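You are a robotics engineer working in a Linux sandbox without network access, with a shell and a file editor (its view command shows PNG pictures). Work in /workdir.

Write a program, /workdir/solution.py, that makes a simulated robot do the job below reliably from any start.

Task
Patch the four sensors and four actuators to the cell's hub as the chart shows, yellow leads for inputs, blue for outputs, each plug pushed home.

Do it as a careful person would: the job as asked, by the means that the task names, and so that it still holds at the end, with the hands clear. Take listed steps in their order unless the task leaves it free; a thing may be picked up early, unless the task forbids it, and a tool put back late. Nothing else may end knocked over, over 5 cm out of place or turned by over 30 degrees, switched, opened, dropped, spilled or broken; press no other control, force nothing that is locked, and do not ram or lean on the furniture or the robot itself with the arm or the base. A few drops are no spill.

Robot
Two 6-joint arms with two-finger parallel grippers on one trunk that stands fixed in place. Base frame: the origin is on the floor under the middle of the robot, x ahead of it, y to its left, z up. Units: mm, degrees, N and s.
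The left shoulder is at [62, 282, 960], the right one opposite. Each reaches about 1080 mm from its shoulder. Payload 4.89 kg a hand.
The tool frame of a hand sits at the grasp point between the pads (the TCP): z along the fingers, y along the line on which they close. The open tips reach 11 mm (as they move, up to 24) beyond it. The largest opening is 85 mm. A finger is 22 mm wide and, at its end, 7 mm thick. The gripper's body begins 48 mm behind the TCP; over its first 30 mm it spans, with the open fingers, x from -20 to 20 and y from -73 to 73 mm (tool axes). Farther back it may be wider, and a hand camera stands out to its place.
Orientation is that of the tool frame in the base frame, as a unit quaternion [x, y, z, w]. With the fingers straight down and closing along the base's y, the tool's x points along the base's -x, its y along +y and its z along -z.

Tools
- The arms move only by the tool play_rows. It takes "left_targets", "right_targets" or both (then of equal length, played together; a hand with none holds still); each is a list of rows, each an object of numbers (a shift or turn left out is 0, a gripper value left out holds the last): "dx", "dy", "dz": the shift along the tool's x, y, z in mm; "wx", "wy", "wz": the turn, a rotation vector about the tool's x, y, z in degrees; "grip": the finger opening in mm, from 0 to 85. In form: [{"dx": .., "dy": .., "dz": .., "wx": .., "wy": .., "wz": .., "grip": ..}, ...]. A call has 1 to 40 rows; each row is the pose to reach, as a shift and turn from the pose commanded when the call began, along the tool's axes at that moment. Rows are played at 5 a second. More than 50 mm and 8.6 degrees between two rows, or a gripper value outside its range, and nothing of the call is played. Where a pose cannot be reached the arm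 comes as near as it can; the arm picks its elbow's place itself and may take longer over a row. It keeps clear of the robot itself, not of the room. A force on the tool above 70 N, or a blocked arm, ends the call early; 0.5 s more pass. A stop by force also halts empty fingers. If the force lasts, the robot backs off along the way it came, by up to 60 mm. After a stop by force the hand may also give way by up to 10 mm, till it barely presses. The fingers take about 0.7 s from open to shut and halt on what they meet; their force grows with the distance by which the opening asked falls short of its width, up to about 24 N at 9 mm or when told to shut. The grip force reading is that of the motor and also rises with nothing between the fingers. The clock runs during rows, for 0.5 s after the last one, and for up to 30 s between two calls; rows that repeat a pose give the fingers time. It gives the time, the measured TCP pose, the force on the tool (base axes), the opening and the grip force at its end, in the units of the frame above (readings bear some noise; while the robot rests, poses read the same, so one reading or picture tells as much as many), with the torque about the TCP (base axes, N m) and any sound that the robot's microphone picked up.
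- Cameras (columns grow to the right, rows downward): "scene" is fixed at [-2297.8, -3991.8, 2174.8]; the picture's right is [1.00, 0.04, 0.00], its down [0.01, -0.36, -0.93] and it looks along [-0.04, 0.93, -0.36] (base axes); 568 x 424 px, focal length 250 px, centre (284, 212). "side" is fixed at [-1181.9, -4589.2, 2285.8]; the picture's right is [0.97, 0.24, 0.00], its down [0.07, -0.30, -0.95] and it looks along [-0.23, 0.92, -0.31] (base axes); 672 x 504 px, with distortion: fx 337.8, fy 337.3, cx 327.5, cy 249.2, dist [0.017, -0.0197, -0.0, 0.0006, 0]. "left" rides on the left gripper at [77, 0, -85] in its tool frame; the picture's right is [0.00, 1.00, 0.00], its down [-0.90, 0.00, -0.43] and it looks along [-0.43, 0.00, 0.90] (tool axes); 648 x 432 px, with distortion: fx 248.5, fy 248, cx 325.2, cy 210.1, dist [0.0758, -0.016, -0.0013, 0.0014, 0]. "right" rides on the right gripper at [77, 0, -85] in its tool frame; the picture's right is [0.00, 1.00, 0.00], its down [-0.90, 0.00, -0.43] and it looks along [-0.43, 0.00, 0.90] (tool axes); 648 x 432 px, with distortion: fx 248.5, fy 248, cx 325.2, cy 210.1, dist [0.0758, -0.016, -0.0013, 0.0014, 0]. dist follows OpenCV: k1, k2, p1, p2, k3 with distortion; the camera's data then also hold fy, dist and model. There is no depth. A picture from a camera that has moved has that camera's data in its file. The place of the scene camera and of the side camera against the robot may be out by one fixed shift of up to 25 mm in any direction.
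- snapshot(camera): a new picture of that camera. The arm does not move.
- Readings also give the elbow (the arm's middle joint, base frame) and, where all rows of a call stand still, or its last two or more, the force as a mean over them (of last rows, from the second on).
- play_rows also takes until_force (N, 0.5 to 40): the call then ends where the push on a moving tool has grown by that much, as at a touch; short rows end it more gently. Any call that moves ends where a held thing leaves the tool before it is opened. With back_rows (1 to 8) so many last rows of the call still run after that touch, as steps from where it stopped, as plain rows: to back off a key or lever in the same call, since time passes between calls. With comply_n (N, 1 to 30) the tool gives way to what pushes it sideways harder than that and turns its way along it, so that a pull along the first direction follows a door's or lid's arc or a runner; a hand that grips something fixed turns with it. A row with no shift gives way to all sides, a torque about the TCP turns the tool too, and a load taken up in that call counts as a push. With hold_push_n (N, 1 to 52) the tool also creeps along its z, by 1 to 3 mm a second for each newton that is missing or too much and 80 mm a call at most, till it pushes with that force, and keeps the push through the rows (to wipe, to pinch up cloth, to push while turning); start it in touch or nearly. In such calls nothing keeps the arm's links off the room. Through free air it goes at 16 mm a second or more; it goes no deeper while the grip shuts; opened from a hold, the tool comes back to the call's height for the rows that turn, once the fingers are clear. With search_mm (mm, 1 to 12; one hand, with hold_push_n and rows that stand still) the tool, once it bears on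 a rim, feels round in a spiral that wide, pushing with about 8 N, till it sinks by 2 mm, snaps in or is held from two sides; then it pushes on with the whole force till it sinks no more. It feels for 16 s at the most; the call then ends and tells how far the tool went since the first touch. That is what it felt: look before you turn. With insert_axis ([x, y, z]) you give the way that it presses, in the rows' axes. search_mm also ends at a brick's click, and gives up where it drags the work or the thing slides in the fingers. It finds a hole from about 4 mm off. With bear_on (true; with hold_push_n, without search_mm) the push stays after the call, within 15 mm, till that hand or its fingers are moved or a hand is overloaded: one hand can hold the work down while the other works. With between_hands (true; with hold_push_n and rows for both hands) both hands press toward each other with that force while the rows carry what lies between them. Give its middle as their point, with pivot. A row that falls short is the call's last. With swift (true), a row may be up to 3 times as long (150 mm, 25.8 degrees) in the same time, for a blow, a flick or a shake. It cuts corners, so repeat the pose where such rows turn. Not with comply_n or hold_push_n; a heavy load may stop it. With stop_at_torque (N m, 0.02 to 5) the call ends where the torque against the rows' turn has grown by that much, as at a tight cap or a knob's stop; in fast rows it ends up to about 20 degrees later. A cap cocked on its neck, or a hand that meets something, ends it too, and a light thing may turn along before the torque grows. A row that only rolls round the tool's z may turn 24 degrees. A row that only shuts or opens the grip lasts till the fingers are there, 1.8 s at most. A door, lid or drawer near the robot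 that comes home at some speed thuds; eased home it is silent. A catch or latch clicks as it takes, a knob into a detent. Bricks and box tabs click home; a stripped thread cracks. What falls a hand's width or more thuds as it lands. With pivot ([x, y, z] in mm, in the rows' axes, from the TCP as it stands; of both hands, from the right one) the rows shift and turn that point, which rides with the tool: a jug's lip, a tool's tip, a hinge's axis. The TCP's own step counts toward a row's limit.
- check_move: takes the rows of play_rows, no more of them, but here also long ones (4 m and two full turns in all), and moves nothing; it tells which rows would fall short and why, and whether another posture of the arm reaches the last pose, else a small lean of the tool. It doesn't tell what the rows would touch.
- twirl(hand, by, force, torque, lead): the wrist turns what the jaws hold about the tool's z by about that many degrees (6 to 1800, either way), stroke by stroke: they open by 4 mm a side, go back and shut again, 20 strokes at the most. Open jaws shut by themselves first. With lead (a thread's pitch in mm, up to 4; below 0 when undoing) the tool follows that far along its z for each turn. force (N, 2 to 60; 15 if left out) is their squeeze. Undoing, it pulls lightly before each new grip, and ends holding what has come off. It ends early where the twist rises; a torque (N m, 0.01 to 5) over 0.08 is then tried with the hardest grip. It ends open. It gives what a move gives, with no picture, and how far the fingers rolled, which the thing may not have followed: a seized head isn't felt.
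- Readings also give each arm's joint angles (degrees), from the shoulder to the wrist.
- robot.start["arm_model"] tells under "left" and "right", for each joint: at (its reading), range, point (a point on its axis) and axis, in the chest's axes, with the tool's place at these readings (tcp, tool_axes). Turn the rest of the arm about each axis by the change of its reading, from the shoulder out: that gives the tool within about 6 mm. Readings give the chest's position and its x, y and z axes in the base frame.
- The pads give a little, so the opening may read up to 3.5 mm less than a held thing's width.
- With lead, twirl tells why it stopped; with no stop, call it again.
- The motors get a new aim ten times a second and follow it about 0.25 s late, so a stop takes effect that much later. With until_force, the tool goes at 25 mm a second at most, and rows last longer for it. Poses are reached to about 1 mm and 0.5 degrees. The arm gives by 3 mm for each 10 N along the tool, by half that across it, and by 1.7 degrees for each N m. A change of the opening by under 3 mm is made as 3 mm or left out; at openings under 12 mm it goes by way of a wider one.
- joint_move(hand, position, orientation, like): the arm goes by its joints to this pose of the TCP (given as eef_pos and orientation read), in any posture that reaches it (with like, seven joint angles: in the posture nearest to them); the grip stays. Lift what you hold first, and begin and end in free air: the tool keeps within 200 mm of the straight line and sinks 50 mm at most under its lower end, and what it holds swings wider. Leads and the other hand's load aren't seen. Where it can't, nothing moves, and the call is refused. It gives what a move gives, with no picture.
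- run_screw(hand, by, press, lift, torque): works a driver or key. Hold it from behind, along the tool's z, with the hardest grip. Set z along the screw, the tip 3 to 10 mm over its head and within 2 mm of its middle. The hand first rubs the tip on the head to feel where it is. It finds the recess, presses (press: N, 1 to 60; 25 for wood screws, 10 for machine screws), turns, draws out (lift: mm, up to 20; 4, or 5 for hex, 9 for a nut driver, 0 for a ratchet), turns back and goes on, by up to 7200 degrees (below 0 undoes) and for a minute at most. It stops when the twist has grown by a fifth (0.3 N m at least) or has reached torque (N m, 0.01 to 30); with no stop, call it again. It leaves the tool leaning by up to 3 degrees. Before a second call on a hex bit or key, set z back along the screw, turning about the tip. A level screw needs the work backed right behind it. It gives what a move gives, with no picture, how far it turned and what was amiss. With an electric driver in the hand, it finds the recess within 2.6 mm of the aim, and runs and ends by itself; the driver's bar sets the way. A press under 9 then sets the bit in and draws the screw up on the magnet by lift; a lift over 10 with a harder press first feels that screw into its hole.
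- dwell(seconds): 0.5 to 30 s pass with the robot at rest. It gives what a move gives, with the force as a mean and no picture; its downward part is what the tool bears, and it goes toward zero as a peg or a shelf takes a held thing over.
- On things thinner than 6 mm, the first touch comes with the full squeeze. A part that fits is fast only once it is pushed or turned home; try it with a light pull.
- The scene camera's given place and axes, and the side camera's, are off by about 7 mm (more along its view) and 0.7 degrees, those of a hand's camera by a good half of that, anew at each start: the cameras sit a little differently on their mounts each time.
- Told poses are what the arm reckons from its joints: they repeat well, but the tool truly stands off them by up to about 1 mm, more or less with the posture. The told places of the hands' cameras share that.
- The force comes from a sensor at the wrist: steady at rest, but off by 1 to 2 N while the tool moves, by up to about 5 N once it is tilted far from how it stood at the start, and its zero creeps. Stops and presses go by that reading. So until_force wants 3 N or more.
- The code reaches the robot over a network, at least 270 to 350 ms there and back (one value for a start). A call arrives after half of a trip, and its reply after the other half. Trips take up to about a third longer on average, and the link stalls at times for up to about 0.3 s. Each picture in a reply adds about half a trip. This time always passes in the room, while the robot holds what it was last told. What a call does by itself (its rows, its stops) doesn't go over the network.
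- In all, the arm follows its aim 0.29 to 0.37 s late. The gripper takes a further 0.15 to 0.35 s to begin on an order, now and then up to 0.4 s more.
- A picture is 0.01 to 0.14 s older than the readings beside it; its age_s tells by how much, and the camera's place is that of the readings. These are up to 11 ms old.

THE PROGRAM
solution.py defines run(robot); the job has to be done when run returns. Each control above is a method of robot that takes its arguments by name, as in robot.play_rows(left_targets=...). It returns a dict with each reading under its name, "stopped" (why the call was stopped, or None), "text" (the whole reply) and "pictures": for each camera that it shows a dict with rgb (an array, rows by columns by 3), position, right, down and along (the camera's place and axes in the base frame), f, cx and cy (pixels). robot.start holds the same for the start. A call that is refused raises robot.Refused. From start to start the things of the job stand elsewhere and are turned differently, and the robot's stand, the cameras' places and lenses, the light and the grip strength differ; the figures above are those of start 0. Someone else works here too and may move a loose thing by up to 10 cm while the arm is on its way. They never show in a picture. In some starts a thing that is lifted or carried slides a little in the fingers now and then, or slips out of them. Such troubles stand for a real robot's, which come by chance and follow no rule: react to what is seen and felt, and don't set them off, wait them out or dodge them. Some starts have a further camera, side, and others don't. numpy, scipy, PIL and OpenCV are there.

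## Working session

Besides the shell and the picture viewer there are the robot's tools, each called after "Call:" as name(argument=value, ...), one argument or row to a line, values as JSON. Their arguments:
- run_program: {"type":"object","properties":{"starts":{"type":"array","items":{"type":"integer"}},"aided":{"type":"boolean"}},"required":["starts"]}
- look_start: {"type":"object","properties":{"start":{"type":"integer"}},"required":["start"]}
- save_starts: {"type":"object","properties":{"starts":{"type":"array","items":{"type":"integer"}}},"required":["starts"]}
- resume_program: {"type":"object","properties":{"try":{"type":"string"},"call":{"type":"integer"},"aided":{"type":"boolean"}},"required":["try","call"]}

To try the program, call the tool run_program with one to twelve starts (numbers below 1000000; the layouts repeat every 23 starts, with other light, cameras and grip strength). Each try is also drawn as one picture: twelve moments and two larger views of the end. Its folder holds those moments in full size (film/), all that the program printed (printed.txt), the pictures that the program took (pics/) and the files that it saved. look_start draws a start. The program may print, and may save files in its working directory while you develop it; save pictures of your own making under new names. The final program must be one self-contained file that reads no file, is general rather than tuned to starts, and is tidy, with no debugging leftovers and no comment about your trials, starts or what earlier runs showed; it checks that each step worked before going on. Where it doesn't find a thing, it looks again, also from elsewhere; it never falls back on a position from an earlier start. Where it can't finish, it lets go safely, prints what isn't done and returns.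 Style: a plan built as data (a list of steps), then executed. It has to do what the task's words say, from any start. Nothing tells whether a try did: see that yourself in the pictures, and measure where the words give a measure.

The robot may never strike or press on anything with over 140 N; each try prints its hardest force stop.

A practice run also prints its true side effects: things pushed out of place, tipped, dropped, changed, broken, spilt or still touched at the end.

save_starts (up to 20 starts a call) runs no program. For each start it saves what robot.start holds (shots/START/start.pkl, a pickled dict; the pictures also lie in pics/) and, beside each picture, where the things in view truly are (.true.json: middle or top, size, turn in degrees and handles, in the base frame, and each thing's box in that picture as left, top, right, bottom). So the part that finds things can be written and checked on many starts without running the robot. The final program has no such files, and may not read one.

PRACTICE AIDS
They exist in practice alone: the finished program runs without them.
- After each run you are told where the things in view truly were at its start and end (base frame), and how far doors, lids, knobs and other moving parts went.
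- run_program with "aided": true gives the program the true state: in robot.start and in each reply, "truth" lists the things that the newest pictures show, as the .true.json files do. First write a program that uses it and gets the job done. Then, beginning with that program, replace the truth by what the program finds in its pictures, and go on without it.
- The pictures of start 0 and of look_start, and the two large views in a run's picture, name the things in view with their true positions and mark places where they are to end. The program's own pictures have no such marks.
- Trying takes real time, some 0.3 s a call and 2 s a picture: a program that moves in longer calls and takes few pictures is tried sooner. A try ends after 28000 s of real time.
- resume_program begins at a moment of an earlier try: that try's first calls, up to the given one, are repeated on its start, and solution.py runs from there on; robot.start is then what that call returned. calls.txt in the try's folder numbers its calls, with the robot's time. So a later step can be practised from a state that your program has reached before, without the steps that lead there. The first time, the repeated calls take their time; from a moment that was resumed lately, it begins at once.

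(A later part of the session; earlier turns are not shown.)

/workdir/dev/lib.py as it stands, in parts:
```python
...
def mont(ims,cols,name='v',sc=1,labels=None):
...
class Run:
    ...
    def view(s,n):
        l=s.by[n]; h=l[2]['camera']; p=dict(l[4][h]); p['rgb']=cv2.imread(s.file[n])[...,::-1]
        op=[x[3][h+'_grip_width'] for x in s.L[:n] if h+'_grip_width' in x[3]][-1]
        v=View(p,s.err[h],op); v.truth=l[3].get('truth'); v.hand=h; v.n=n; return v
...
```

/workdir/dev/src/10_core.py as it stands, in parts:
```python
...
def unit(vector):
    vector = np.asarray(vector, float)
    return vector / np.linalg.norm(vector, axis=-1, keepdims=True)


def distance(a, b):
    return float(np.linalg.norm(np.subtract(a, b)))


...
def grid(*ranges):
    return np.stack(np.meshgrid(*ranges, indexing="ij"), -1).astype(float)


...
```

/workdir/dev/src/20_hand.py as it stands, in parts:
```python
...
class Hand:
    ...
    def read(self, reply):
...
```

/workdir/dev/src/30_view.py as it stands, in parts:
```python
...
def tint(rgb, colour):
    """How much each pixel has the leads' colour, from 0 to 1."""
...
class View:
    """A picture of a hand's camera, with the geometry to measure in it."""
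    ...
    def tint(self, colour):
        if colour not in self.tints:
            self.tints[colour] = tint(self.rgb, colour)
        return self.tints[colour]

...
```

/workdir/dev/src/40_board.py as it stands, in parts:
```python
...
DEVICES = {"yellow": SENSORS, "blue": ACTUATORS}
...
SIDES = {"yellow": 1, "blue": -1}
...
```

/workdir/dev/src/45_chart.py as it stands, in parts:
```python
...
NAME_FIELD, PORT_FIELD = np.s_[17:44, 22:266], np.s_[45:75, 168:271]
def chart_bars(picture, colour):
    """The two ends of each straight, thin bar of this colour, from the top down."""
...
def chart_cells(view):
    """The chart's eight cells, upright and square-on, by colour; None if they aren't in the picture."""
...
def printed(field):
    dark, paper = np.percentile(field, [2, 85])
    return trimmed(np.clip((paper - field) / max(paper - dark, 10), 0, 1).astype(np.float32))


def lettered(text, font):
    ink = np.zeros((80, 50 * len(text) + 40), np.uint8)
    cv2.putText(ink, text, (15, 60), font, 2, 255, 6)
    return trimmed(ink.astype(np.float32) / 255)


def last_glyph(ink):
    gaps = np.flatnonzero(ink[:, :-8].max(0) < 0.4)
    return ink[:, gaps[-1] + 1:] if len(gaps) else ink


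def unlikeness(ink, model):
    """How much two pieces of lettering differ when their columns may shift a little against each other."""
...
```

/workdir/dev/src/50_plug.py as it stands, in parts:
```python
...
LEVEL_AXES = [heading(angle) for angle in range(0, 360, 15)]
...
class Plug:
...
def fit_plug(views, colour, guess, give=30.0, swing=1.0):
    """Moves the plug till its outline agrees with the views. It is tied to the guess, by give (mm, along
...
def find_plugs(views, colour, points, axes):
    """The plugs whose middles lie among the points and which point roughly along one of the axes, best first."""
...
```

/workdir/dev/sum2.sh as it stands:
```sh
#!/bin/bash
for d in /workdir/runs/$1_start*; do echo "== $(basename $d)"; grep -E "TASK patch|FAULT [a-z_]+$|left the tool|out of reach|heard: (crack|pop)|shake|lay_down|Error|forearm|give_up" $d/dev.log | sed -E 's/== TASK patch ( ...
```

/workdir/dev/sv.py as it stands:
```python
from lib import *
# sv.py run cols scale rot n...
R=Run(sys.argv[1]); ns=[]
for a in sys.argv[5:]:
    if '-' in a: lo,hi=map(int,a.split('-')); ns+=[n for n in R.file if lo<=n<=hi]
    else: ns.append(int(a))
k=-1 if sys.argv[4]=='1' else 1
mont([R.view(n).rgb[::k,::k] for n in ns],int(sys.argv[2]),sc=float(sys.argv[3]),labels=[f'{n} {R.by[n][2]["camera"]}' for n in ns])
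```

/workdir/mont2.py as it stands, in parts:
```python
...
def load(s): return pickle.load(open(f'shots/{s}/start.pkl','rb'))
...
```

```bash
cd /workdir/dev; grep -E "== TASK .* False" ../runs/018*/dev.log | sed -E 's/.*018_//; s/== TASK patch //; s/False [^:]*: //' | cut -c1-190; awk -F'[][ ]' '$2>=300' ../runs/018_start110/dev.log | grep -A40 -m1 "find_lead (yellow)" | cut -c1-250 | head -50
```

```text
start105/dev.log:[34 59] == TASK read the chart the chart can't be read
start106/dev.log:[341 707] BEACON to OUT 3 the plug didn't go home in BEACON
start109/dev.log:[35 61] == TASK read the chart the chart can't be read
start110/dev.log:[364 780] PROXIMITY to IN 4 a move fell short
start110/dev.log:[365 782] PROXIMITY to IN 4 a move fell short
start110/dev.log:[366 783] PROXIMITY to IN 4 a move fell short
start110/dev.log:[367 784] PROXIMITY to IN 4 a move fell short
start110/dev.log:[368 786] PROXIMITY to IN 4 a move fell short
start110/dev.log:[369 787] PROXIMITY to IN 4 a move fell short
start110/dev.log:[370 788] PROXIMITY to IN 4 a move fell short
start110/dev.log:[371 789] PROXIMITY to IN 4 a move fell short
start110/dev.log:[372 790] PROXIMITY to IN 4 a move fell short
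start110/dev.log:[373 792] PROXIMITY to IN 4 a move fell short
start110/dev.log:[374 793] PROXIMITY to IN 4 a move fell short
start110/dev.log:[375 794] PROXIMITY to IN 4 a move fell short
start110/dev.log:[376 796] PROXIMITY to IN 4 a move fell short
start110/dev.log:[377 797] PROXIMITY to IN 4 a move fell short
start111/dev.log:[394 813] GRIPPER VALVE to OUT 4 the fingers didn't get the lead
start111/dev.log:[404 831] GRIPPER VALVE to OUT 4 the fingers didn't get the lead
start111/dev.log:[414 850] GRIPPER VALVE to OUT 4 the fingers didn't get the lead
[354 760] find_lead (yellow)
[358 766]    find_plugs (P[792.7  16.  790.3][-24.  40. -88.]m0.18,P[728.5  16.4 791.4][-10.  47. -88.]m0.18,P[975.2 183.6 745.4][-97. -24.  -5.]m0.18,P[799.4 -63.4 794.1][-17.  44. -88.]m0.29,P[855.9 -71.5 784.1][-19.  29. -94.]m0.31)
[358 766]   -> find_lead cost 19 (left,P[975.2 183.6 745.4][-97. -24.  -5.]m0.18,Pose[973.4 186.8 765.8]r13,[ 0.1 -0.2 -1. ],13.00)
[363 778] hang (left,[720.5 189.9 850. ])
[364 780]     play_rows [] None left hand out of reach, approached as far as the arm can: row 9 (row 9: joint 3 at its end (1 is at the shoulder); short by 12.0 mm and 5.0 degrees) | head pan, tilt: [-5.5, 43.5] ('left', [937.6, 235.3, 941.9], [-0.5,
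[364 780] TROUBLE hang a move fell short
[364 780] == TASK patch PROXIMITY to IN 4 False patch PROXIMITY to IN 4: a move fell short
[364 780] hang (left,[720.5 189.9 850. ])
[365 782]     play_rows [] None left hand out of reach, approached as far as the arm can: row 1 (row 1: joint 3 at its end (1 is at the shoulder); short by 12.0 mm and 0.0 degrees) | head pan, tilt: [-5.5, 43.5] ('left', [936.1, 235.2, 953.7], [-0.4,
[365 782] TROUBLE hang a move fell short
[365 782] == TASK patch PROXIMITY to IN 4 False patch PROXIMITY to IN 4: a move fell short
[365 782] hang (left,[720.5 189.9 850. ])
[366 783]     play_rows [] None left hand out of reach, approached as far as the arm can: row 1 (row 1: joint 3 at its end (1 is at the shoulder); short by 13.0 mm and 0.0 degrees) | head pan, tilt: [-5.5, 43.5] ('left', [934.4, 235.4, 965.8], [-0.5,
[366 783] TROUBLE hang a move fell short
[366 783] == TASK patch PROXIMITY to IN 4 False patch PROXIMITY to IN 4: a move fell short
[366 783] hang (left,[720.5 189.9 850. ])
[367 784]     play_rows [] None left hand out of reach, approached as far as the arm can: row 1 (row 1: joint 3 at its end (1 is at the shoulder); short by 13.0 mm and 0.0 degrees) | head pan, tilt: [-5.5, 43.5] ('left', [932.3, 235.8, 975.9], [-0.3,
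[367 784] TROUBLE hang a move fell short
[367 784] == TASK patch PROXIMITY to IN 4 False patch PROXIMITY to IN 4: a move fell short
[367 784] hang (left,[720.5 189.9 850. ])
[368 786]     play_rows [] None left hand out of reach, approached as far as the arm can: row 1 (row 1: joint 3 at its end (1 is at the shoulder); short by 13.0 mm and 0.0 degrees) | head pan, tilt: [-5.5, 43.5] ('left', [930.2, 236.0, 988.6], [-0.3,
[368 786] TROUBLE hang a move fell short
[368 786] == TASK patch PROXIMITY to IN 4 False patch PROXIMITY to IN 4: a move fell short
[368 786] hang (left,[720.5 189.9 850. ])
[369 787]     play_rows [] None left hand out of reach, approached as far as the arm can: row 1 (row 1: joint 3 at its end (1 is at the shoulder); short by 13.0 mm and 0.0 degrees) | head pan, tilt: [-5.5, 43.5] ('left', [927.7, 236.2, 998.5], [-1.0,
[369 787] TROUBLE hang a move fell short
[369 787] == TASK patch PROXIMITY to IN 4 False patch PROXIMITY to IN 4: a move fell short
[369 787] hang (left,[720.5 189.9 850. ])
[370 788]     play_rows [] None left hand out of reach, approached as far as the arm can: row 1 (row 1: joint 3 at its end (1 is at the shoulder); short by 12.0 mm and 0.0 degrees) | head pan, tilt: [-5.5, 43.5] ('left', [925.7, 236.4, 1009.3], [-0.3
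[370 788] TROUBLE hang a move fell short
[370 788] == TASK patch PROXIMITY to IN 4 False patch PROXIMITY to IN 4: a move fell short
[370 788] hang (left,[720.5 189.9 850. ])
[371 789]     play_rows [] None left hand out of reach, approached as far as the arm can: row 1 (row 1: joint 3 at its end (1 is at the shoulder); short by 13.0 mm and 0.0 degrees) | head pan, tilt: [-5.5, 43.5] ('left', [923.8, 236.8, 1020.1], [-0.1
[371 789] TROUBLE hang a move fell short
[371 789] == TASK patch PROXIMITY to IN 4 False patch PROXIMITY to IN 4: a move fell short
[371 789] hang (left,[720.5 189.9 850. ])
[372 790]     play_rows [] None left hand out of reach, approached as far as the arm can: row 1 (row 1: joint 3 at its end (1 is at the shoulder); short by 12.0 mm and 0.0 degrees) | head pan, tilt: [-5.5, 43.5] ('left', [921.5, 238.1, 1031.0], [-0.1
[372 790] TROUBLE hang a move fell short
[372 790] == TASK patch PROXIMITY to IN 4 False patch PROXIMITY to IN 4: a move fell short
[372 790] hang (left,[720.5 189.9 850. ])
[373 792]     play_rows [] None left hand out of reach, approached as far as the arm can: row 1 (row 1: joint 3 at its end (1 is at the shoulder); short by 19.0 mm and 0.0 degrees) | head pan, tilt: [-5.5, 43.5] ('left', [920.4, 238.2, 1036.4], [-0.3
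```

```bash
cd /workdir/dev; grep -E "find_lead|== TASK" ../runs/018_start110/dev.log | cut -c1-170 | head -30; python3 sv.py 018_start110 3 0.7 1 $(grep -E "\] find_lead \(yellow" ../runs/018_start110/dev.log | sed -E 's/\[([0-9]+) .*/\1/' | awk '{print $1"-"$1+4}' | head -4) 359-362
```

```text
[13 21] == TASK find the board with the left hand True 
[24 43] == TASK find the board with the right hand True 
[26 49] == TASK read the chart True 
[26 49] find_lead (yellow)
[31 59]   -> find_lead cost 7 (left,P[638.7 146.8 747.2][-100.    2.    3.]m0.09,Pose[639.2 146.8 766.2]r-1,[-0.  0. -1.],13.00)
[86 187] == TASK patch DOOR SWITCH to IN 1 True 
[86 187] find_lead (blue)
[90 192]   -> find_lead cost 6 (right,P[ 644.7 -359.4  745.8][-100.    0.   -2.]m0.09,Pose[ 644.3 -359.4  764.8]r-0,[ 0. -0. -1.],13.00)
[137 298] == TASK patch BUZZER to OUT 1 True 
[137 298] find_lead (yellow)
[141 304]   -> find_lead cost 6 (left,P[643.  203.5 745.7][-100.   -6.    1.]m0.09,Pose[643.3 203.5 764.7]r4,[-0. -0. -1.],13.00)
[196 429] == TASK patch LIGHT BARRIER to IN 2 True 
[196 429] find_lead (blue)
[200 434]   -> find_lead cost 5 (right,P[ 632.1 -466.3  746. ][-100.    0.   -1.]m0.08,Pose[ 631.8 -466.3  765. ]r-0,[ 0. -0. -1.],13.00)
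[252 549] == TASK patch BELT MOTOR to OUT 2 True 
[252 549] find_lead (yellow)
[256 554]   -> find_lead cost 8 (left,P[763.2 292.6 745.7][-99.  15.   4.]m0.10,Pose[763.9 292.5 764.7]r-8,[-0.  0. -1.],13.00)
[303 651] == TASK patch PRESSURE to IN 3 True 
[303 651] find_lead (blue)
[307 656]   -> find_lead cost 7 (right,P[ 658.3 -399.3  746.3][-100.   -1.   -6.]m0.09,Pose[ 657.2 -399.3  765.3]r0,[ 0.1  0.  -1. ],13.00)
[354 760] == TASK patch BEACON to OUT 3 True 
[354 760] find_lead (yellow)
[358 766]   -> find_lead cost 19 (left,P[975.2 183.6 745.4][-97. -24.  -5.]m0.18,Pose[973.4 186.8 765.8]r13,[ 0.1 -0.2 -1. ],13.00)
[364 780] == TASK patch PROXIMITY to IN 4 False patch PROXIMITY to IN 4: a move fell short
[365 782] == TASK patch PROXIMITY to IN 4 False patch PROXIMITY to IN 4: a move fell short
[366 783] == TASK patch PROXIMITY to IN 4 False patch PROXIMITY to IN 4: a move fell short
[367 784] == TASK patch PROXIMITY to IN 4 False patch PROXIMITY to IN 4: a move fell short
[368 786] == TASK patch PROXIMITY to IN 4 False patch PROXIMITY to IN 4: a move fell short
[369 787] == TASK patch PROXIMITY to IN 4 False patch PROXIMITY to IN 4: a move fell short
[370 788] == TASK patch PROXIMITY to IN 4 False patch PROXIMITY to IN 4: a move fell short
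```

View /workdir/view/v.png

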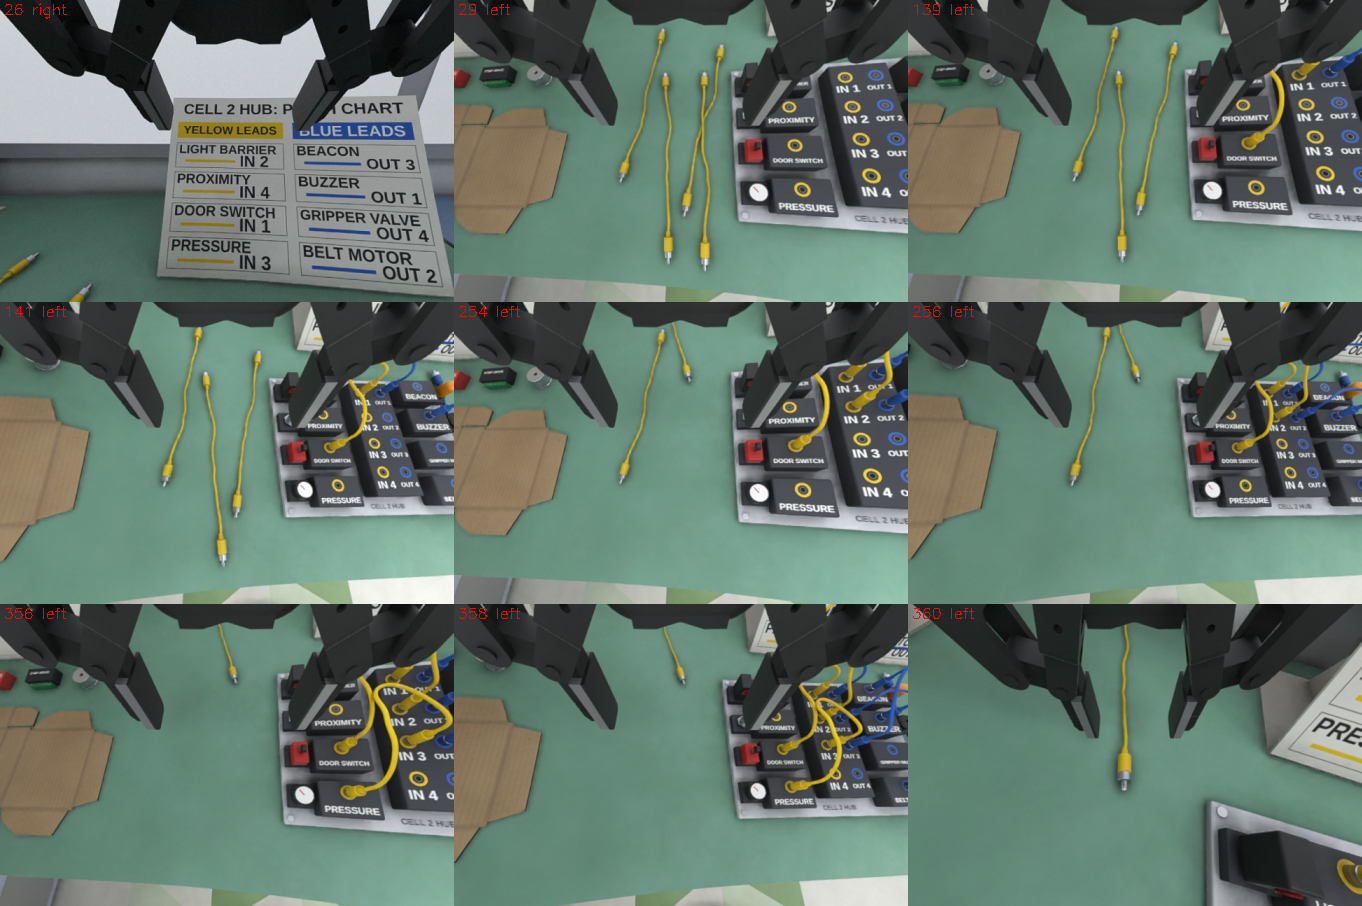

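```bash
cd /workdir/dev; python3 sv.py 018_start110 4 0.55 1 142-175; awk -F'[][ ]' '$2>=141 && $2<=175' ../runs/018_start110/dev.log | cut -c1-200
```

```text
[141 304]    find_plugs (P[643.  203.5 745.7][-100.   -6.    1.]m0.09,P[763.5 292.5 745.7][-99.  16.  -0.]m0.09,P[709.4 175.5 745.5][-99.  16.   6.]m0.10,P[1063.1  243.1  745.3][ 99. -14.  -4.]m0.10,P
[141 304]   -> find_lead cost 6 (left,P[643.  203.5 745.7][-100.   -6.    1.]m0.09,Pose[643.3 203.5 764.7]r4,[-0. -0. -1.],13.00)
[146 316] hang (left,[720.5 189.9 850. ])
[152 331]    find_plugs (P[715.6 180.8 862.4][   4.    6. -100.]m0.27)
[159 342]    find_plugs (P[718.5 189.9 857.9][   1.    0. -100.]m0.10)
[162 345]    unrest 0.019982025
[162 345] close_on (right,yellow,P[718.6 189.8 857.8][   1.    0. -100.]m0.10,225)
[165 350]    body_end 0.00
[165 350] hang (right,[720.5 189.9 850. ])
[172 364]    find_plugs (P[710.3 190.5 848. ][   0.    6. -100.]m0.13)
[175 367]    unrest 0.018175479
[175 367] close_on (left,yellow,P[710.3 190.1 848. ][  -2.    4. -100.]m0.16,110)
```

View /workdir/view/v.png

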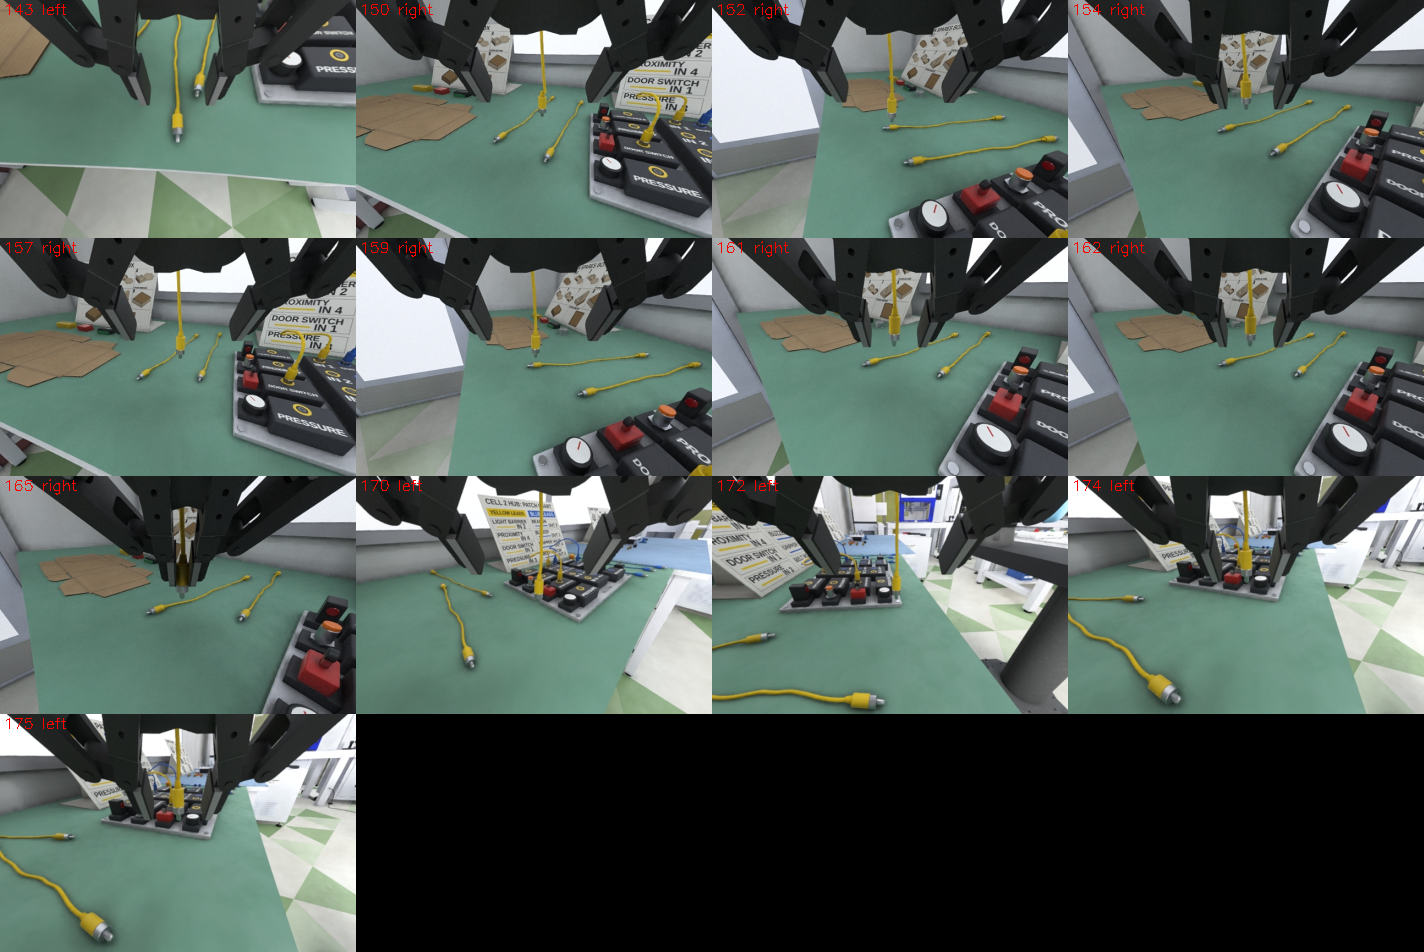

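```bash
cd /workdir/dev; cat > b2.py <<'E'
from lib import *
R=Run('018_start110')
def t(n): 
    return [x[3]['time_s'] for x in R.L[:n] if 'time_s' in x[3]][-1]
for n in sorted(R.file):
    if 27<n<260:
        v=R.view(n)
        pts=grid(np.arange(660,1100,2.),np.arange(130,215,2.),[746.])
        try: ps=find_plugs([v],'yellow',pts,LEVEL_AXES[9:16])
        except Exception as e: ps=[]
        out=[]
        for p in ps:
            q=fit_plug([v],'yellow',Plug(np.r_[p.centre[:2],745.8]+0,unit(p.axis*[1,1,0])),give=np.array([30,30,.1]),swing=np.array([1,1,.005]))
            # ray to table
            d=p.centre-v.camera.position; c=v.camera.position+d*(745.8-v.camera.position[2])/d[2]
            if p.misfit<.25 and abs(p.centre[2]-746)<25 and p.axis[0]<-.7: out.append(c[:2].round())
        if out: print(n,round(t(n)),v.hand,out)
E
python3 b2.py
```

```text
29 56 left [array([710., 176.])]
31 59 left [array([711., 176.])]
33 68 left [array([711., 176.])]
40 87 right [array([711., 176.])]
42 90 right [array([709., 177.])]
44 93 right [array([710., 176.])]
47 98 right [array([711., 176.])]
49 101 right [array([709., 177.])]
51 104 right [array([709., 176.])]
52 104 right [array([709., 176.])]
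55 109 right [array([709., 176.]), array([709., 176.])]
60 120 left [array([710., 175.])]
62 123 left [array([709., 174.])]
64 126 left [array([709., 174.])]
65 126 left [array([709., 174.])]
68 132 left [array([709., 175.]), array([709., 175.])]
90 192 right [array([1006.,  127.])]
112 242 right [array([713., 186.]), array([713., 186.])]
139 301 left [array([709., 175.])]
141 304 left [array([709., 176.])]
143 310 left [array([711., 176.])]
150 328 right [array([748., 170.])]
152 331 right [array([764., 169.])]
154 333 right [array([781., 167.])]
157 338 right [array([811., 165.])]
159 342 right [array([825., 166.])]
161 345 right [array([843., 165.])]
162 345 right [array([847., 166.])]
165 350 right [array([874., 167.])]
170 361 left [array([934., 174.])]
172 364 left [array([951., 178.])]
174 367 left [array([968., 182.])]
175 367 left [array([972., 182.])]
178 372 left [array([976., 183.])]
180 378 right [array([977., 186.])]
183 380 right [array([978., 187.])]
226 488 right [array([1075.,  205.]), array([1071.,  197.])]
227 488 right [array([1072.,  202.]), array([1071.,  199.]), array([1066.,  190.]), array([962., 153.])]
254 552 left [array([975., 184.])]
256 554 left [array([975., 183.])]
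```

```bash
cd /workdir/dev; cat src/45_chart.py; grep -h read_chart ../runs/018*/dev.log | cut -c1-40 | tr '\n' ' '; python3 - <<'E'
from lib import *
ims=[];lab=[]
for name in ('018_start105','018_start109'):
    R=Run(name); ns=[n for n in R.file if 25<=n<=40][:6]
    for n in ns: ims.append(R.view(n).rgb[::-1,::-1][20:400,100:550]); lab.append(f'{name[-3:]} {n}')
mont(ims,4,sc=0.8,labels=lab)
E
```

```text
# ---------------------------------------------------------------- the chart

# Each of the chart's cells has a bar in the lead's colour, a device's name over it and a port beside it.
BAR_LENGTH, COLUMN_PITCH, ROW_PITCH = 120, 281, 76
CELL_ORIGIN = (40, 60)
NAME_FIELD, PORT_FIELD = np.s_[17:44, 22:266], np.s_[45:75, 168:271]


def chart_bars(picture, colour):
    """The two ends of each straight, thin bar of this colour, from the top down."""
    count, labels = cv2.connectedComponents((tint(picture, colour) > 0.25).astype(np.uint8))
    bars = []
    for label in range(1, count):
        spots = np.argwhere(labels == label)[:, ::-1]
        if len(spots) >= 60:
            variances, directions = np.linalg.eigh(np.cov(spots.T))
            thickness, length = np.sqrt(12 * variances)
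            half = directions[:, 1] * np.sign(directions[0, 1]) * length / 2
            if 35 < length < 160 and length > 7 * thickness and abs(half[1]) < 0.6 * half[0]:
                bars.append(spots.mean(0) + [-half, half])
    return sorted(sorted(bars, key=lambda bar: distance(*bar))[-7:], key=lambda bar: bar[:, 1].mean())


def chart_cells(view):
    """The chart's eight cells, upright and square-on, by colour; None if they aren't in the picture."""
    lens = np.array([[view.focal[0], 0, view.centre[0]], [0, view.focal[1], view.centre[1]], [0, 0, 1]])
    picture = np.ascontiguousarray(cv2.undistort(view.rgb, lens, view.distortion)[::-1, ::-1])
    places = np.array([[(column * COLUMN_PITCH + end, row * ROW_PITCH) for end in (0, BAR_LENGTH)]
                       for column in range(2) for row in range(4)], float)
    best, flatten = 6.0, None
    for yellow, blue in product(*(combinations(chart_bars(picture, colour), 4) for colour in SIDES)):
        ends = np.reshape(yellow + blue, (-1, 1, 2))
        mapping, _ = cv2.findHomography(ends, places.reshape(-1, 1, 2))
        if mapping is not None:
            error = np.abs(cv2.perspectiveTransform(ends, mapping).ravel() - places.ravel()).max()
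            if error < best:
                best, flatten = error, mapping
    if flatten is None:
        return None
    grey = cv2.cvtColor(picture, cv2.COLOR_RGB2GRAY)
    cells = [cv2.warpPerspective(grey, np.array([[1, 0, CELL_ORIGIN[0] - x], [0, 1, CELL_ORIGIN[1] - y], [0, 0, 1]])
                                 @ flatten, (COLUMN_PITCH, 90), flags=cv2.INTER_CUBIC) for x, y in places[:, 0]]
    return dict(zip(SIDES, (cells[:4], cells[4:])))


def trimmed(ink):
    """The ink's bounding box, scaled to a standard height."""
    rows, columns = np.flatnonzero((ink > 0.6).sum(1) > 1), np.flatnonzero((ink > 0.6).sum(0) > 1)
    if len(rows) < 8 or len(columns) < 4:
        return np.zeros((20, 8), np.float32)
    box = ink[rows[0]:rows[-1] + 1, columns[0]:columns[-1] + 1]
    return cv2.resize(box, (max(4, round(20 * box.shape[1] / box.shape[0])), 20), interpolation=cv2.INTER_AREA)


def printed(field):
    dark, paper = np.percentile(field, [2, 85])
    return trimmed(np.clip((paper - field) / max(paper - dark, 10), 0, 1).astype(np.float32))


def lettered(text, font):
    ink = np.zeros((80, 50 * len(text) + 40), np.uint8)
    cv2.putText(ink, text, (15, 60), font, 2, 255, 6)
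    return trimmed(ink.astype(np.float32) / 255)


def last_glyph(ink):
    gaps = np.flatnonzero(ink[:, :-8].max(0) < 0.4)
    return ink[:, gaps[-1] + 1:] if len(gaps) else ink


def unlikeness(ink, model):
    """How much two pieces of lettering differ when their columns may shift a little against each other."""
    ink = cv2.GaussianBlur(ink, (0, 0), 1.0)
    model = cv2.GaussianBlur(cv2.resize(model, ink.shape[::-1], interpolation=cv2.INTER_AREA), (0, 0), 1.0)
    costs = ((ink.T[:, None] - model.T[None]) ** 2).mean(-1)
    total = np.r_[0.0, np.full(len(costs), np.inf)]
    for row in costs:
        total = np.r_[np.inf, row + np.minimum(total[:-1], np.minimum(total[1:], np.r_[np.inf, total[:-2]]) + 0.04)]
    return total[-1] / len(costs)


def assign(inks, texts):
    """The text that each ink shows, every text being used once; None if that isn't plain."""
    models = [[lettered(text, font) for font in (cv2.FONT_HERSHEY_SIMPLEX, cv2.FONT_HERSHEY_COMPLEX)]
              for text in texts]
    costs = np.array([[min(unlikeness(ink, model) for model in faces) for faces in models] for ink in inks])
    (best, order), (second, _) = sorted((costs[range(4), order].sum(), order) for order in permutations(range(4)))[:2]
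    return [texts[index] for index in order] if second > 1.35 * best else None


def read_chart(view):
    """Which device the chart gives to each port; None if it can't be read in this view."""
    cells, wiring = chart_cells(view), {}
    if cells is None:
        return None
    for colour in SIDES:
        devices = assign([printed(cell[NAME_FIELD]) for cell in cells[colour]], DEVICES[colour])
        numbers = assign([last_glyph(printed(cell[PORT_FIELD])) for cell in cells[colour]], "1234")
        if devices is None or numbers is None:
            return None
        wiring.update({PORTS[colour][int(number) - 1]: device for device, number in zip(devices, numbers)})
    return wiring
[26 46]    read_chart {'IN 2': 'LIGHT BA [26 49]    read_chart {'IN 2': 'LIGHT BA [26 45]    read_chart {'IN 2': 'LIGHT BA [27 54]    read_chart {'IN 2': 'LIGHT BA [26 48]    read_chart {'IN 2': 'LIGHT BA [26 48]    read_chart None [28 51]    read_chart None [30 53]    read_chart None [32 56]    read_chart None [34 59]    read_chart None [36 61]    read_chart {'IN 2': 'LIGHT BA [26 49]    read_chart {'IN 2': 'LIGHT BA [26 48]    read_chart {'IN 2': 'LIGHT BA [27 52]    read_chart {'IN 2': 'LIGHT BA [27 51]    read_chart None [29 53]    read_chart None [31 55]    read_chart None [33 58]    read_chart None [35 61]    read_chart None [37 63]    read_chart {'IN 2': 'LIGHT BA [26 49]    read_chart {'IN 2': 'LIGHT BA [26 50]    read_chart {'IN 2': 'LIGHT BA 
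```

View /workdir/view/v.png

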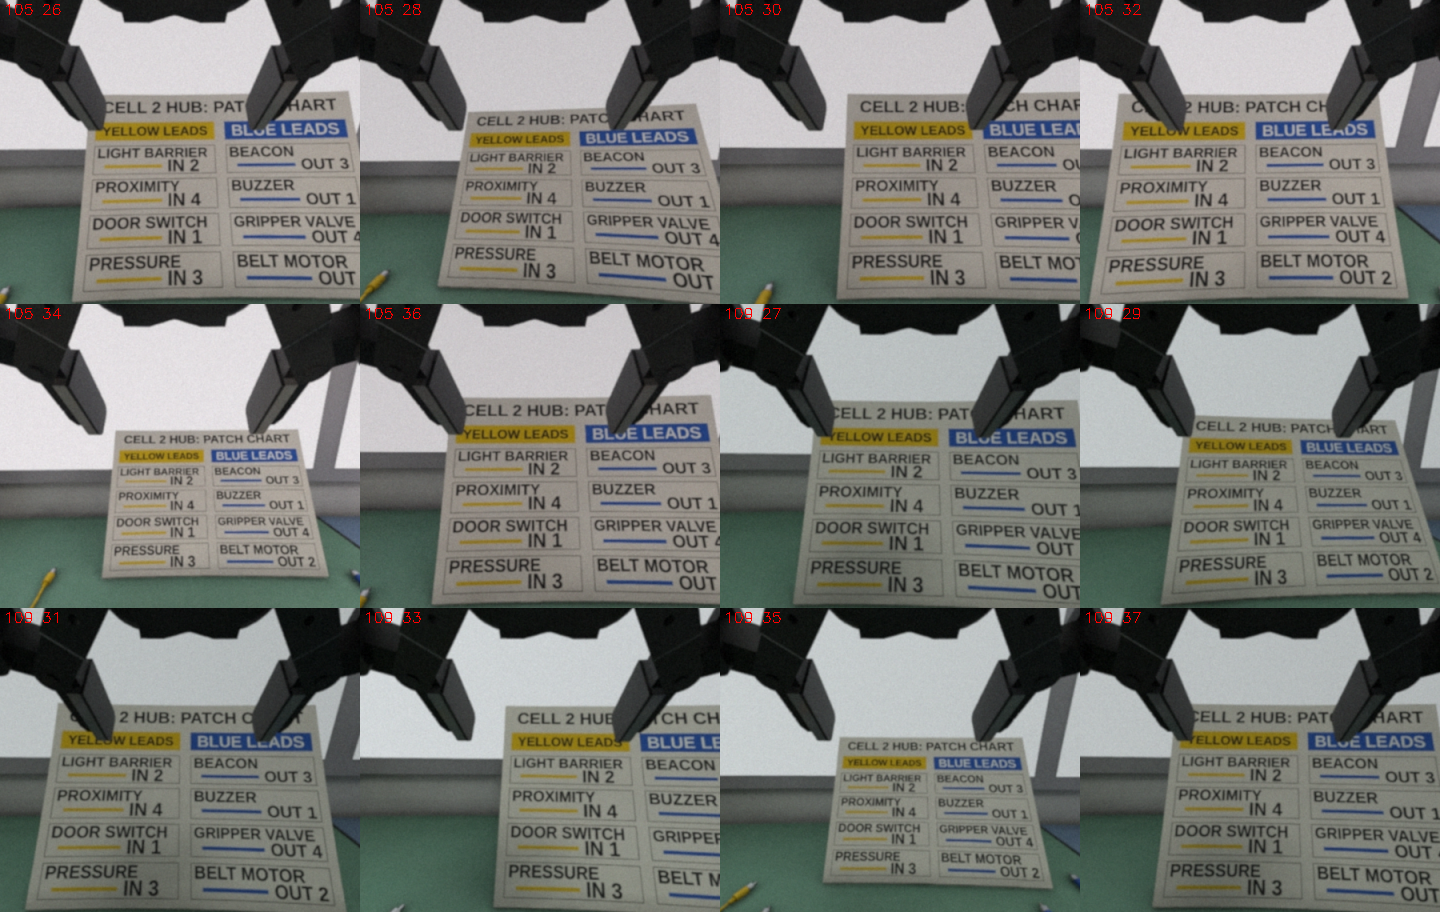

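```bash
cd /workdir/dev; cat > b3.py <<'E'
from lib import *
import re
out=[]
for d in sorted(glob.glob('/workdir/runs/01[2-9]_*')+glob.glob('/workdir/runs/02*')):
    if not os.path.exists(d+'/log.pkl'): continue
    ns=[int(m) for m in re.findall(r'\[(\d+) \d+\]\s+read_chart',open(d+'/dev.log').read())]
    R=Run(os.path.basename(d))
    for n in ns:
        if n in R.file:
            l=R.by[n]; h=l[2]['camera']; p=dict(l[4][h]); p['rgb']=cv2.imread(R.file[n])[...,::-1].copy()
            out.append((os.path.basename(d),n,p,R.err[h],R.boards[h].position))
pickle.dump(out,open('charts.pkl','wb')); print(len(out))
E
python3 b3.py; cat > b4.py <<'E'
from lib import *
D=pickle.load(open('charts.pkl','rb'))
def costs(inks,texts):
    models=[[lettered(t,f) for f in (cv2.FONT_HERSHEY_SIMPLEX, cv2.FONT_HERSHEY_COMPLEX)] for t in texts]
    c=np.array([[min(unlikeness(i,m) for m in fs) for fs in models] for i in inks])
    (b,o),(s,_)=sorted((c[range(4),o].sum(),o) for o in permutations(range(4)))[:2]
    return o,s/b
T={'yellow':((0,1,2,3),(1,3,0,2)),'blue':((0,1,2,3),(2,0,3,1))}
for name,n,p,e,b in D:
    v=View(p,e,85); c=chart_cells(v)
    if c is None: print(name,n,'no cells'); continue
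    r=[]
    for col in SIDES:
        for k,(o,q) in enumerate((costs([printed(x[NAME_FIELD]) for x in c[col]],DEVICES[col]),costs([last_glyph(printed(x[PORT_FIELD])) for x in c[col]],'1234'))):
            r.append(f"{q:.2f}{'' if o==T[col][k] else 'WRONG'}")
    print(name,n,*r)
E
python3 b4.py | column -c 200
```

```text
53bash: column: command not found
Exception ignored on flushing sys.stdout:
BrokenPipeError: [Errno 32] Broken pipe
```

```bash
cd /workdir/dev; python3 b4.py | paste - - 
```

```text
012_start0 26 3.20 2.04 2.96 2.27	012_start2 26 3.04 1.90 2.66 1.99
012_start4 26 3.07 2.11 3.17 2.25	012_start5 26 3.00 2.19 3.07 2.18
012_start6 27 2.78 2.01 2.77 2.10	012_start7 26 2.86 1.95 2.81 2.35
013_start8 26 2.78 1.89 2.76 1.79	013_start9 26 2.97 2.03 2.82 1.95
014_start10 26 2.99 1.97 2.79 2.12	014_start11 27 2.47 1.88 2.52 2.05
014_start12 26 2.37 1.72 2.25 2.00	014_start13 26 2.17 1.74 2.16 1.88
014_start14 26 3.11 2.10 2.80 2.12	014_start15 26 2.31 1.78 2.21 1.67
014_start16 27 2.97 1.88 2.84 1.89	014_start17 27 2.79 2.22 3.25 2.00
015_start15 26 2.39 1.63 2.22 1.64	015_start18 26 2.17 1.74 2.21 1.81
015_start19 26 2.91 2.03 3.19 2.30	015_start20 27 2.42 1.76 2.62 1.76
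015_start21 27 3.08 1.99 2.89 2.02	015_start22 26 2.39 1.77 2.29 1.94
015_start26 26 3.04 1.96 2.78 2.32	015_start34 27 2.92 1.89 3.12 2.00
016_start19 26 3.06 2.18 3.27 2.50	016_start21 27 3.04 1.88 2.89 1.94
016_start22 26 2.34 1.79 2.32 1.95	017_start18 26 2.16 1.75 2.23 1.75
017_start20 27 2.40 1.83 2.57 1.95	017_start22 26 2.19 1.78 2.32 1.85
017_start3 26 2.93 2.06 2.89 1.97	018_start100 26 3.01 1.88 3.01 2.11
018_start101 26 2.97 1.84 2.60 2.07	018_start102 26 3.15 2.24 3.10 2.06
018_start103 27 1.81 1.66 1.95 1.78	018_start104 26 2.92 2.00 3.07 2.25
018_start105 26 no cells	018_start105 28 no cells
018_start105 30 no cells	018_start105 32 no cells
018_start105 34 no cells	018_start105 36 2.20 1.67 2.15 1.74
018_start106 26 2.79 1.69 2.26 1.79	018_start107 26 2.79 1.83 2.85 2.03
018_start108 27 3.02 1.95 2.94 1.99	018_start109 27 no cells
018_start109 29 no cells	018_start109 31 no cells
018_start109 33 1.93 1.67 1.69 1.06WRONG	018_start109 35 no cells
018_start109 37 1.92 1.61 2.23 1.69	018_start110 26 3.03 2.18 3.10 2.20
018_start111 26 2.62 1.88 2.71 1.97	
```

```bash
cd /workdir/dev; cat > b5.py <<'E'
from lib import *
D=pickle.load(open('charts.pkl','rb'))
ims=[]
for name,n,p,e,b in D:
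    if (name[-3:],n) in (('105',26),('109',27),('109',35)):
        view=View(p,e,85)
        lens = np.array([[view.focal[0], 0, view.centre[0]], [0, view.focal[1], view.centre[1]], [0, 0, 1]])
        picture = np.ascontiguousarray(cv2.undistort(view.rgb, lens, view.distortion)[::-1, ::-1])
        for col in SIDES: print(name,n,col,[round(distance(*b)) for b in chart_bars(picture,col)])
        ims+= [picture[140:420,160:600], tint(picture,'yellow')[140:420,160:600], tint(picture,'blue')[140:420,160:600]]
mont(ims,3)
E
python3 b5.py
```

```text
018_start105 26 yellow [68, 72, 76, 76]
018_start105 26 blue [68, 66, 70, 72]
018_start109 27 yellow [67, 70, 73, 77]
018_start109 27 blue [66, 67, 74, 77]
018_start109 35 yellow [48, 46, 51, 54]
018_start109 35 blue []
```

View /workdir/view/v.png

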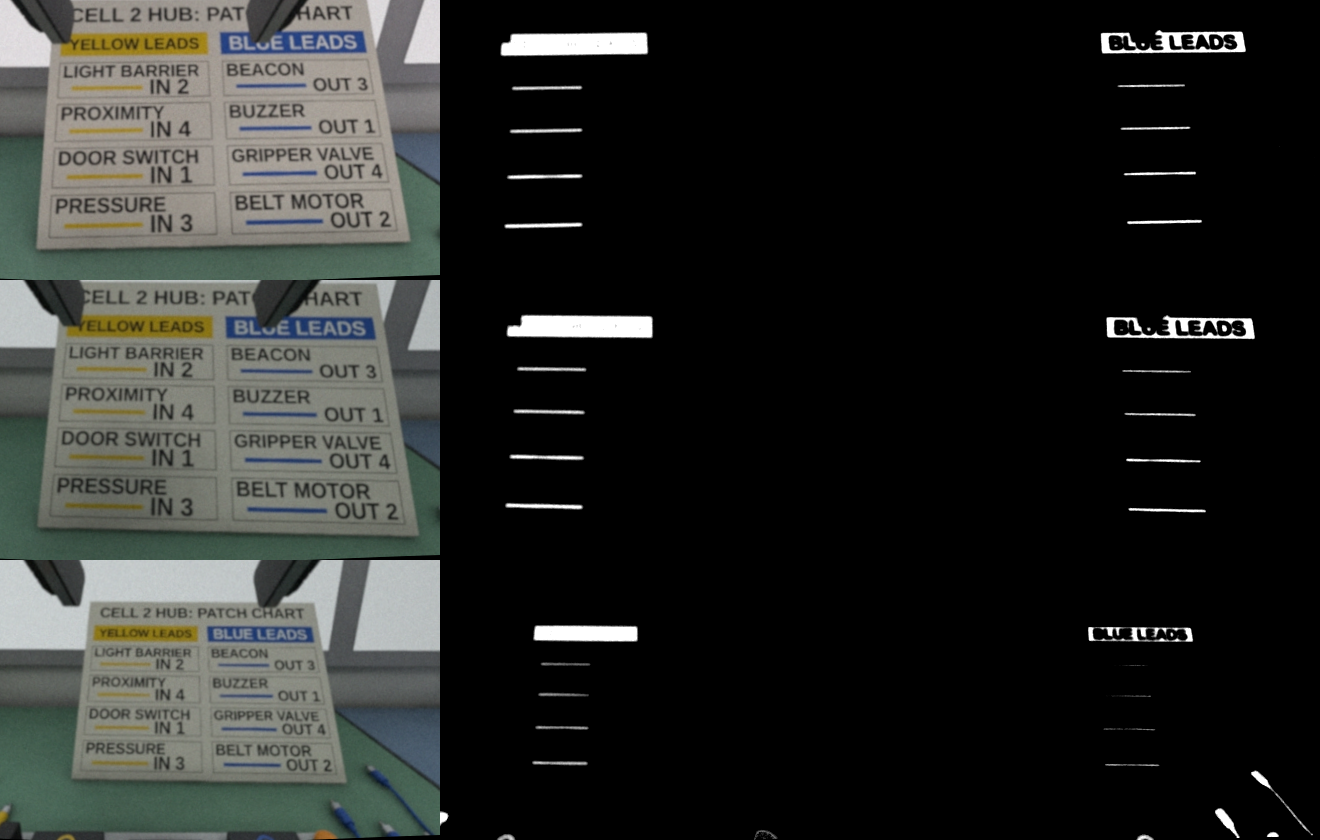

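```bash
cd /workdir/dev; python3 - <<'E'
p='src/45_chart.py'; s=open(p).read()
a=s.index("def chart_bars("); b=s.index("def chart_cells(")
new='''def chart_bars(picture, colour):
    """The two ends of each straight, thin bar of this colour, from the top down."""
    red, _, blue = np.moveaxis(cv2.GaussianBlur(picture.astype(np.float32), (0, 0), 0.8), -1, 0)
    shade = SIDES[colour] * (red - blue) / (red + blue + 30)
    ridges = cv2.morphologyEx(shade, cv2.MORPH_TOPHAT, np.ones((13, 1), np.uint8))
    _, labels, stats, _ = cv2.connectedComponentsWithStats((ridges > 0.08).astype(np.uint8))
    bars = []
    for label in np.flatnonzero(stats[:, cv2.CC_STAT_WIDTH] > 30)[1:]:
        inside = labels == label
        spots = np.argwhere(inside & (ridges > np.percentile(ridges[inside], 90) / 2))[:, ::-1]
        variances, directions = np.linalg.eigh(np.cov(spots.T))
        along = directions[:, 1] * np.sign(directions[0, 1])
        reach = (spots - spots.mean(0)) @ along
        if 35 < np.ptp(reach) < 160 and variances[1] > 50 * variances[0] and abs(along[1]) < 0.5:
            bars.append(spots.mean(0) + np.outer([reach.min(), reach.max()], along))
    return sorted(sorted(bars, key=lambda bar: distance(*bar))[-7:], key=lambda bar: bar[:, 1].mean())


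'''
open(p,'w').write(s[:a]+new+s[b:])
E
cat > b4.py <<'E'
from lib import *
D=pickle.load(open('charts.pkl','rb'))
def costs(inks,texts):
    models=[[lettered(t,f) for f in (cv2.FONT_HERSHEY_SIMPLEX, cv2.FONT_HERSHEY_COMPLEX)] for t in texts]
    c=np.array([[min(unlikeness(i,m) for m in fs) for fs in models] for i in inks])
    (b,o),(s,_)=sorted((c[range(4),o].sum(),o) for o in permutations(range(4)))[:2]
    return o,s/b
T={'yellow':((0,1,2,3),(1,3,0,2)),'blue':((0,1,2,3),(2,0,3,1))}
rng=np.random.default_rng(0)
for blur,gain,noise,cast in ((0,1,0,0),(0.7,.8,2,.05),(1.0,.7,3,.08),(0,1.6,2,.08)):
  bad=[];qs=[];t=time.time()
  for name,n,p,e,b in D:
    p=dict(p); im=p['rgb'].astype(np.float32)
    if blur: im=cv2.GaussianBlur(im,(0,0),blur)
    p['rgb']=np.clip(im*gain*(1+cast*rng.uniform(-1,1,3))+noise*rng.normal(size=im.shape),0,255).astype(np.uint8)
    v=View(p,e,85); c=chart_cells(v)
    if c is None: bad.append(f'{name[-3:]}/{n} no cells'); continue
    r=[];w=False
    for col in SIDES:
        for k,(o,q) in enumerate((costs([printed(x[NAME_FIELD]) for x in c[col]],DEVICES[col]),costs([last_glyph(printed(x[PORT_FIELD])) for x in c[col]],'1234'))):
            r.append(q); w|=o!=T[col][k]
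    qs.append(min(r))
    if w or min(r)<1.35: bad.append(f"{name[-3:]}/{n} {min(r):.2f}{' WRONG' if w else ''}")
  print(blur,gain,np.percentile(qs,[5,50]),bad,round(time.time()-t))
E
python3 b4.py
```

```text
0 1 [1.46 1.82] ['109/33 1.01 WRONG'] 13
0.7 0.8 [1.3  1.65] ['105/34 1.28', '109/29 1.31', '109/33 1.01 WRONG', '109/35 1.24'] 12
1.0 0.7 [1.16 1.49] ['t15/26 1.24', 't22/26 1.27', '103/27 1.31', '105/28 1.31', '105/34 1.15', '107/26 1.35', '109/29 1.16', '109/33 1.04 WRONG', '109/35 1.16', '109/37 1.34'] 11
0 1.6 [1.48 1.85] ['t15/26 1.27', '109/33 1.02 WRONG'] 13
```

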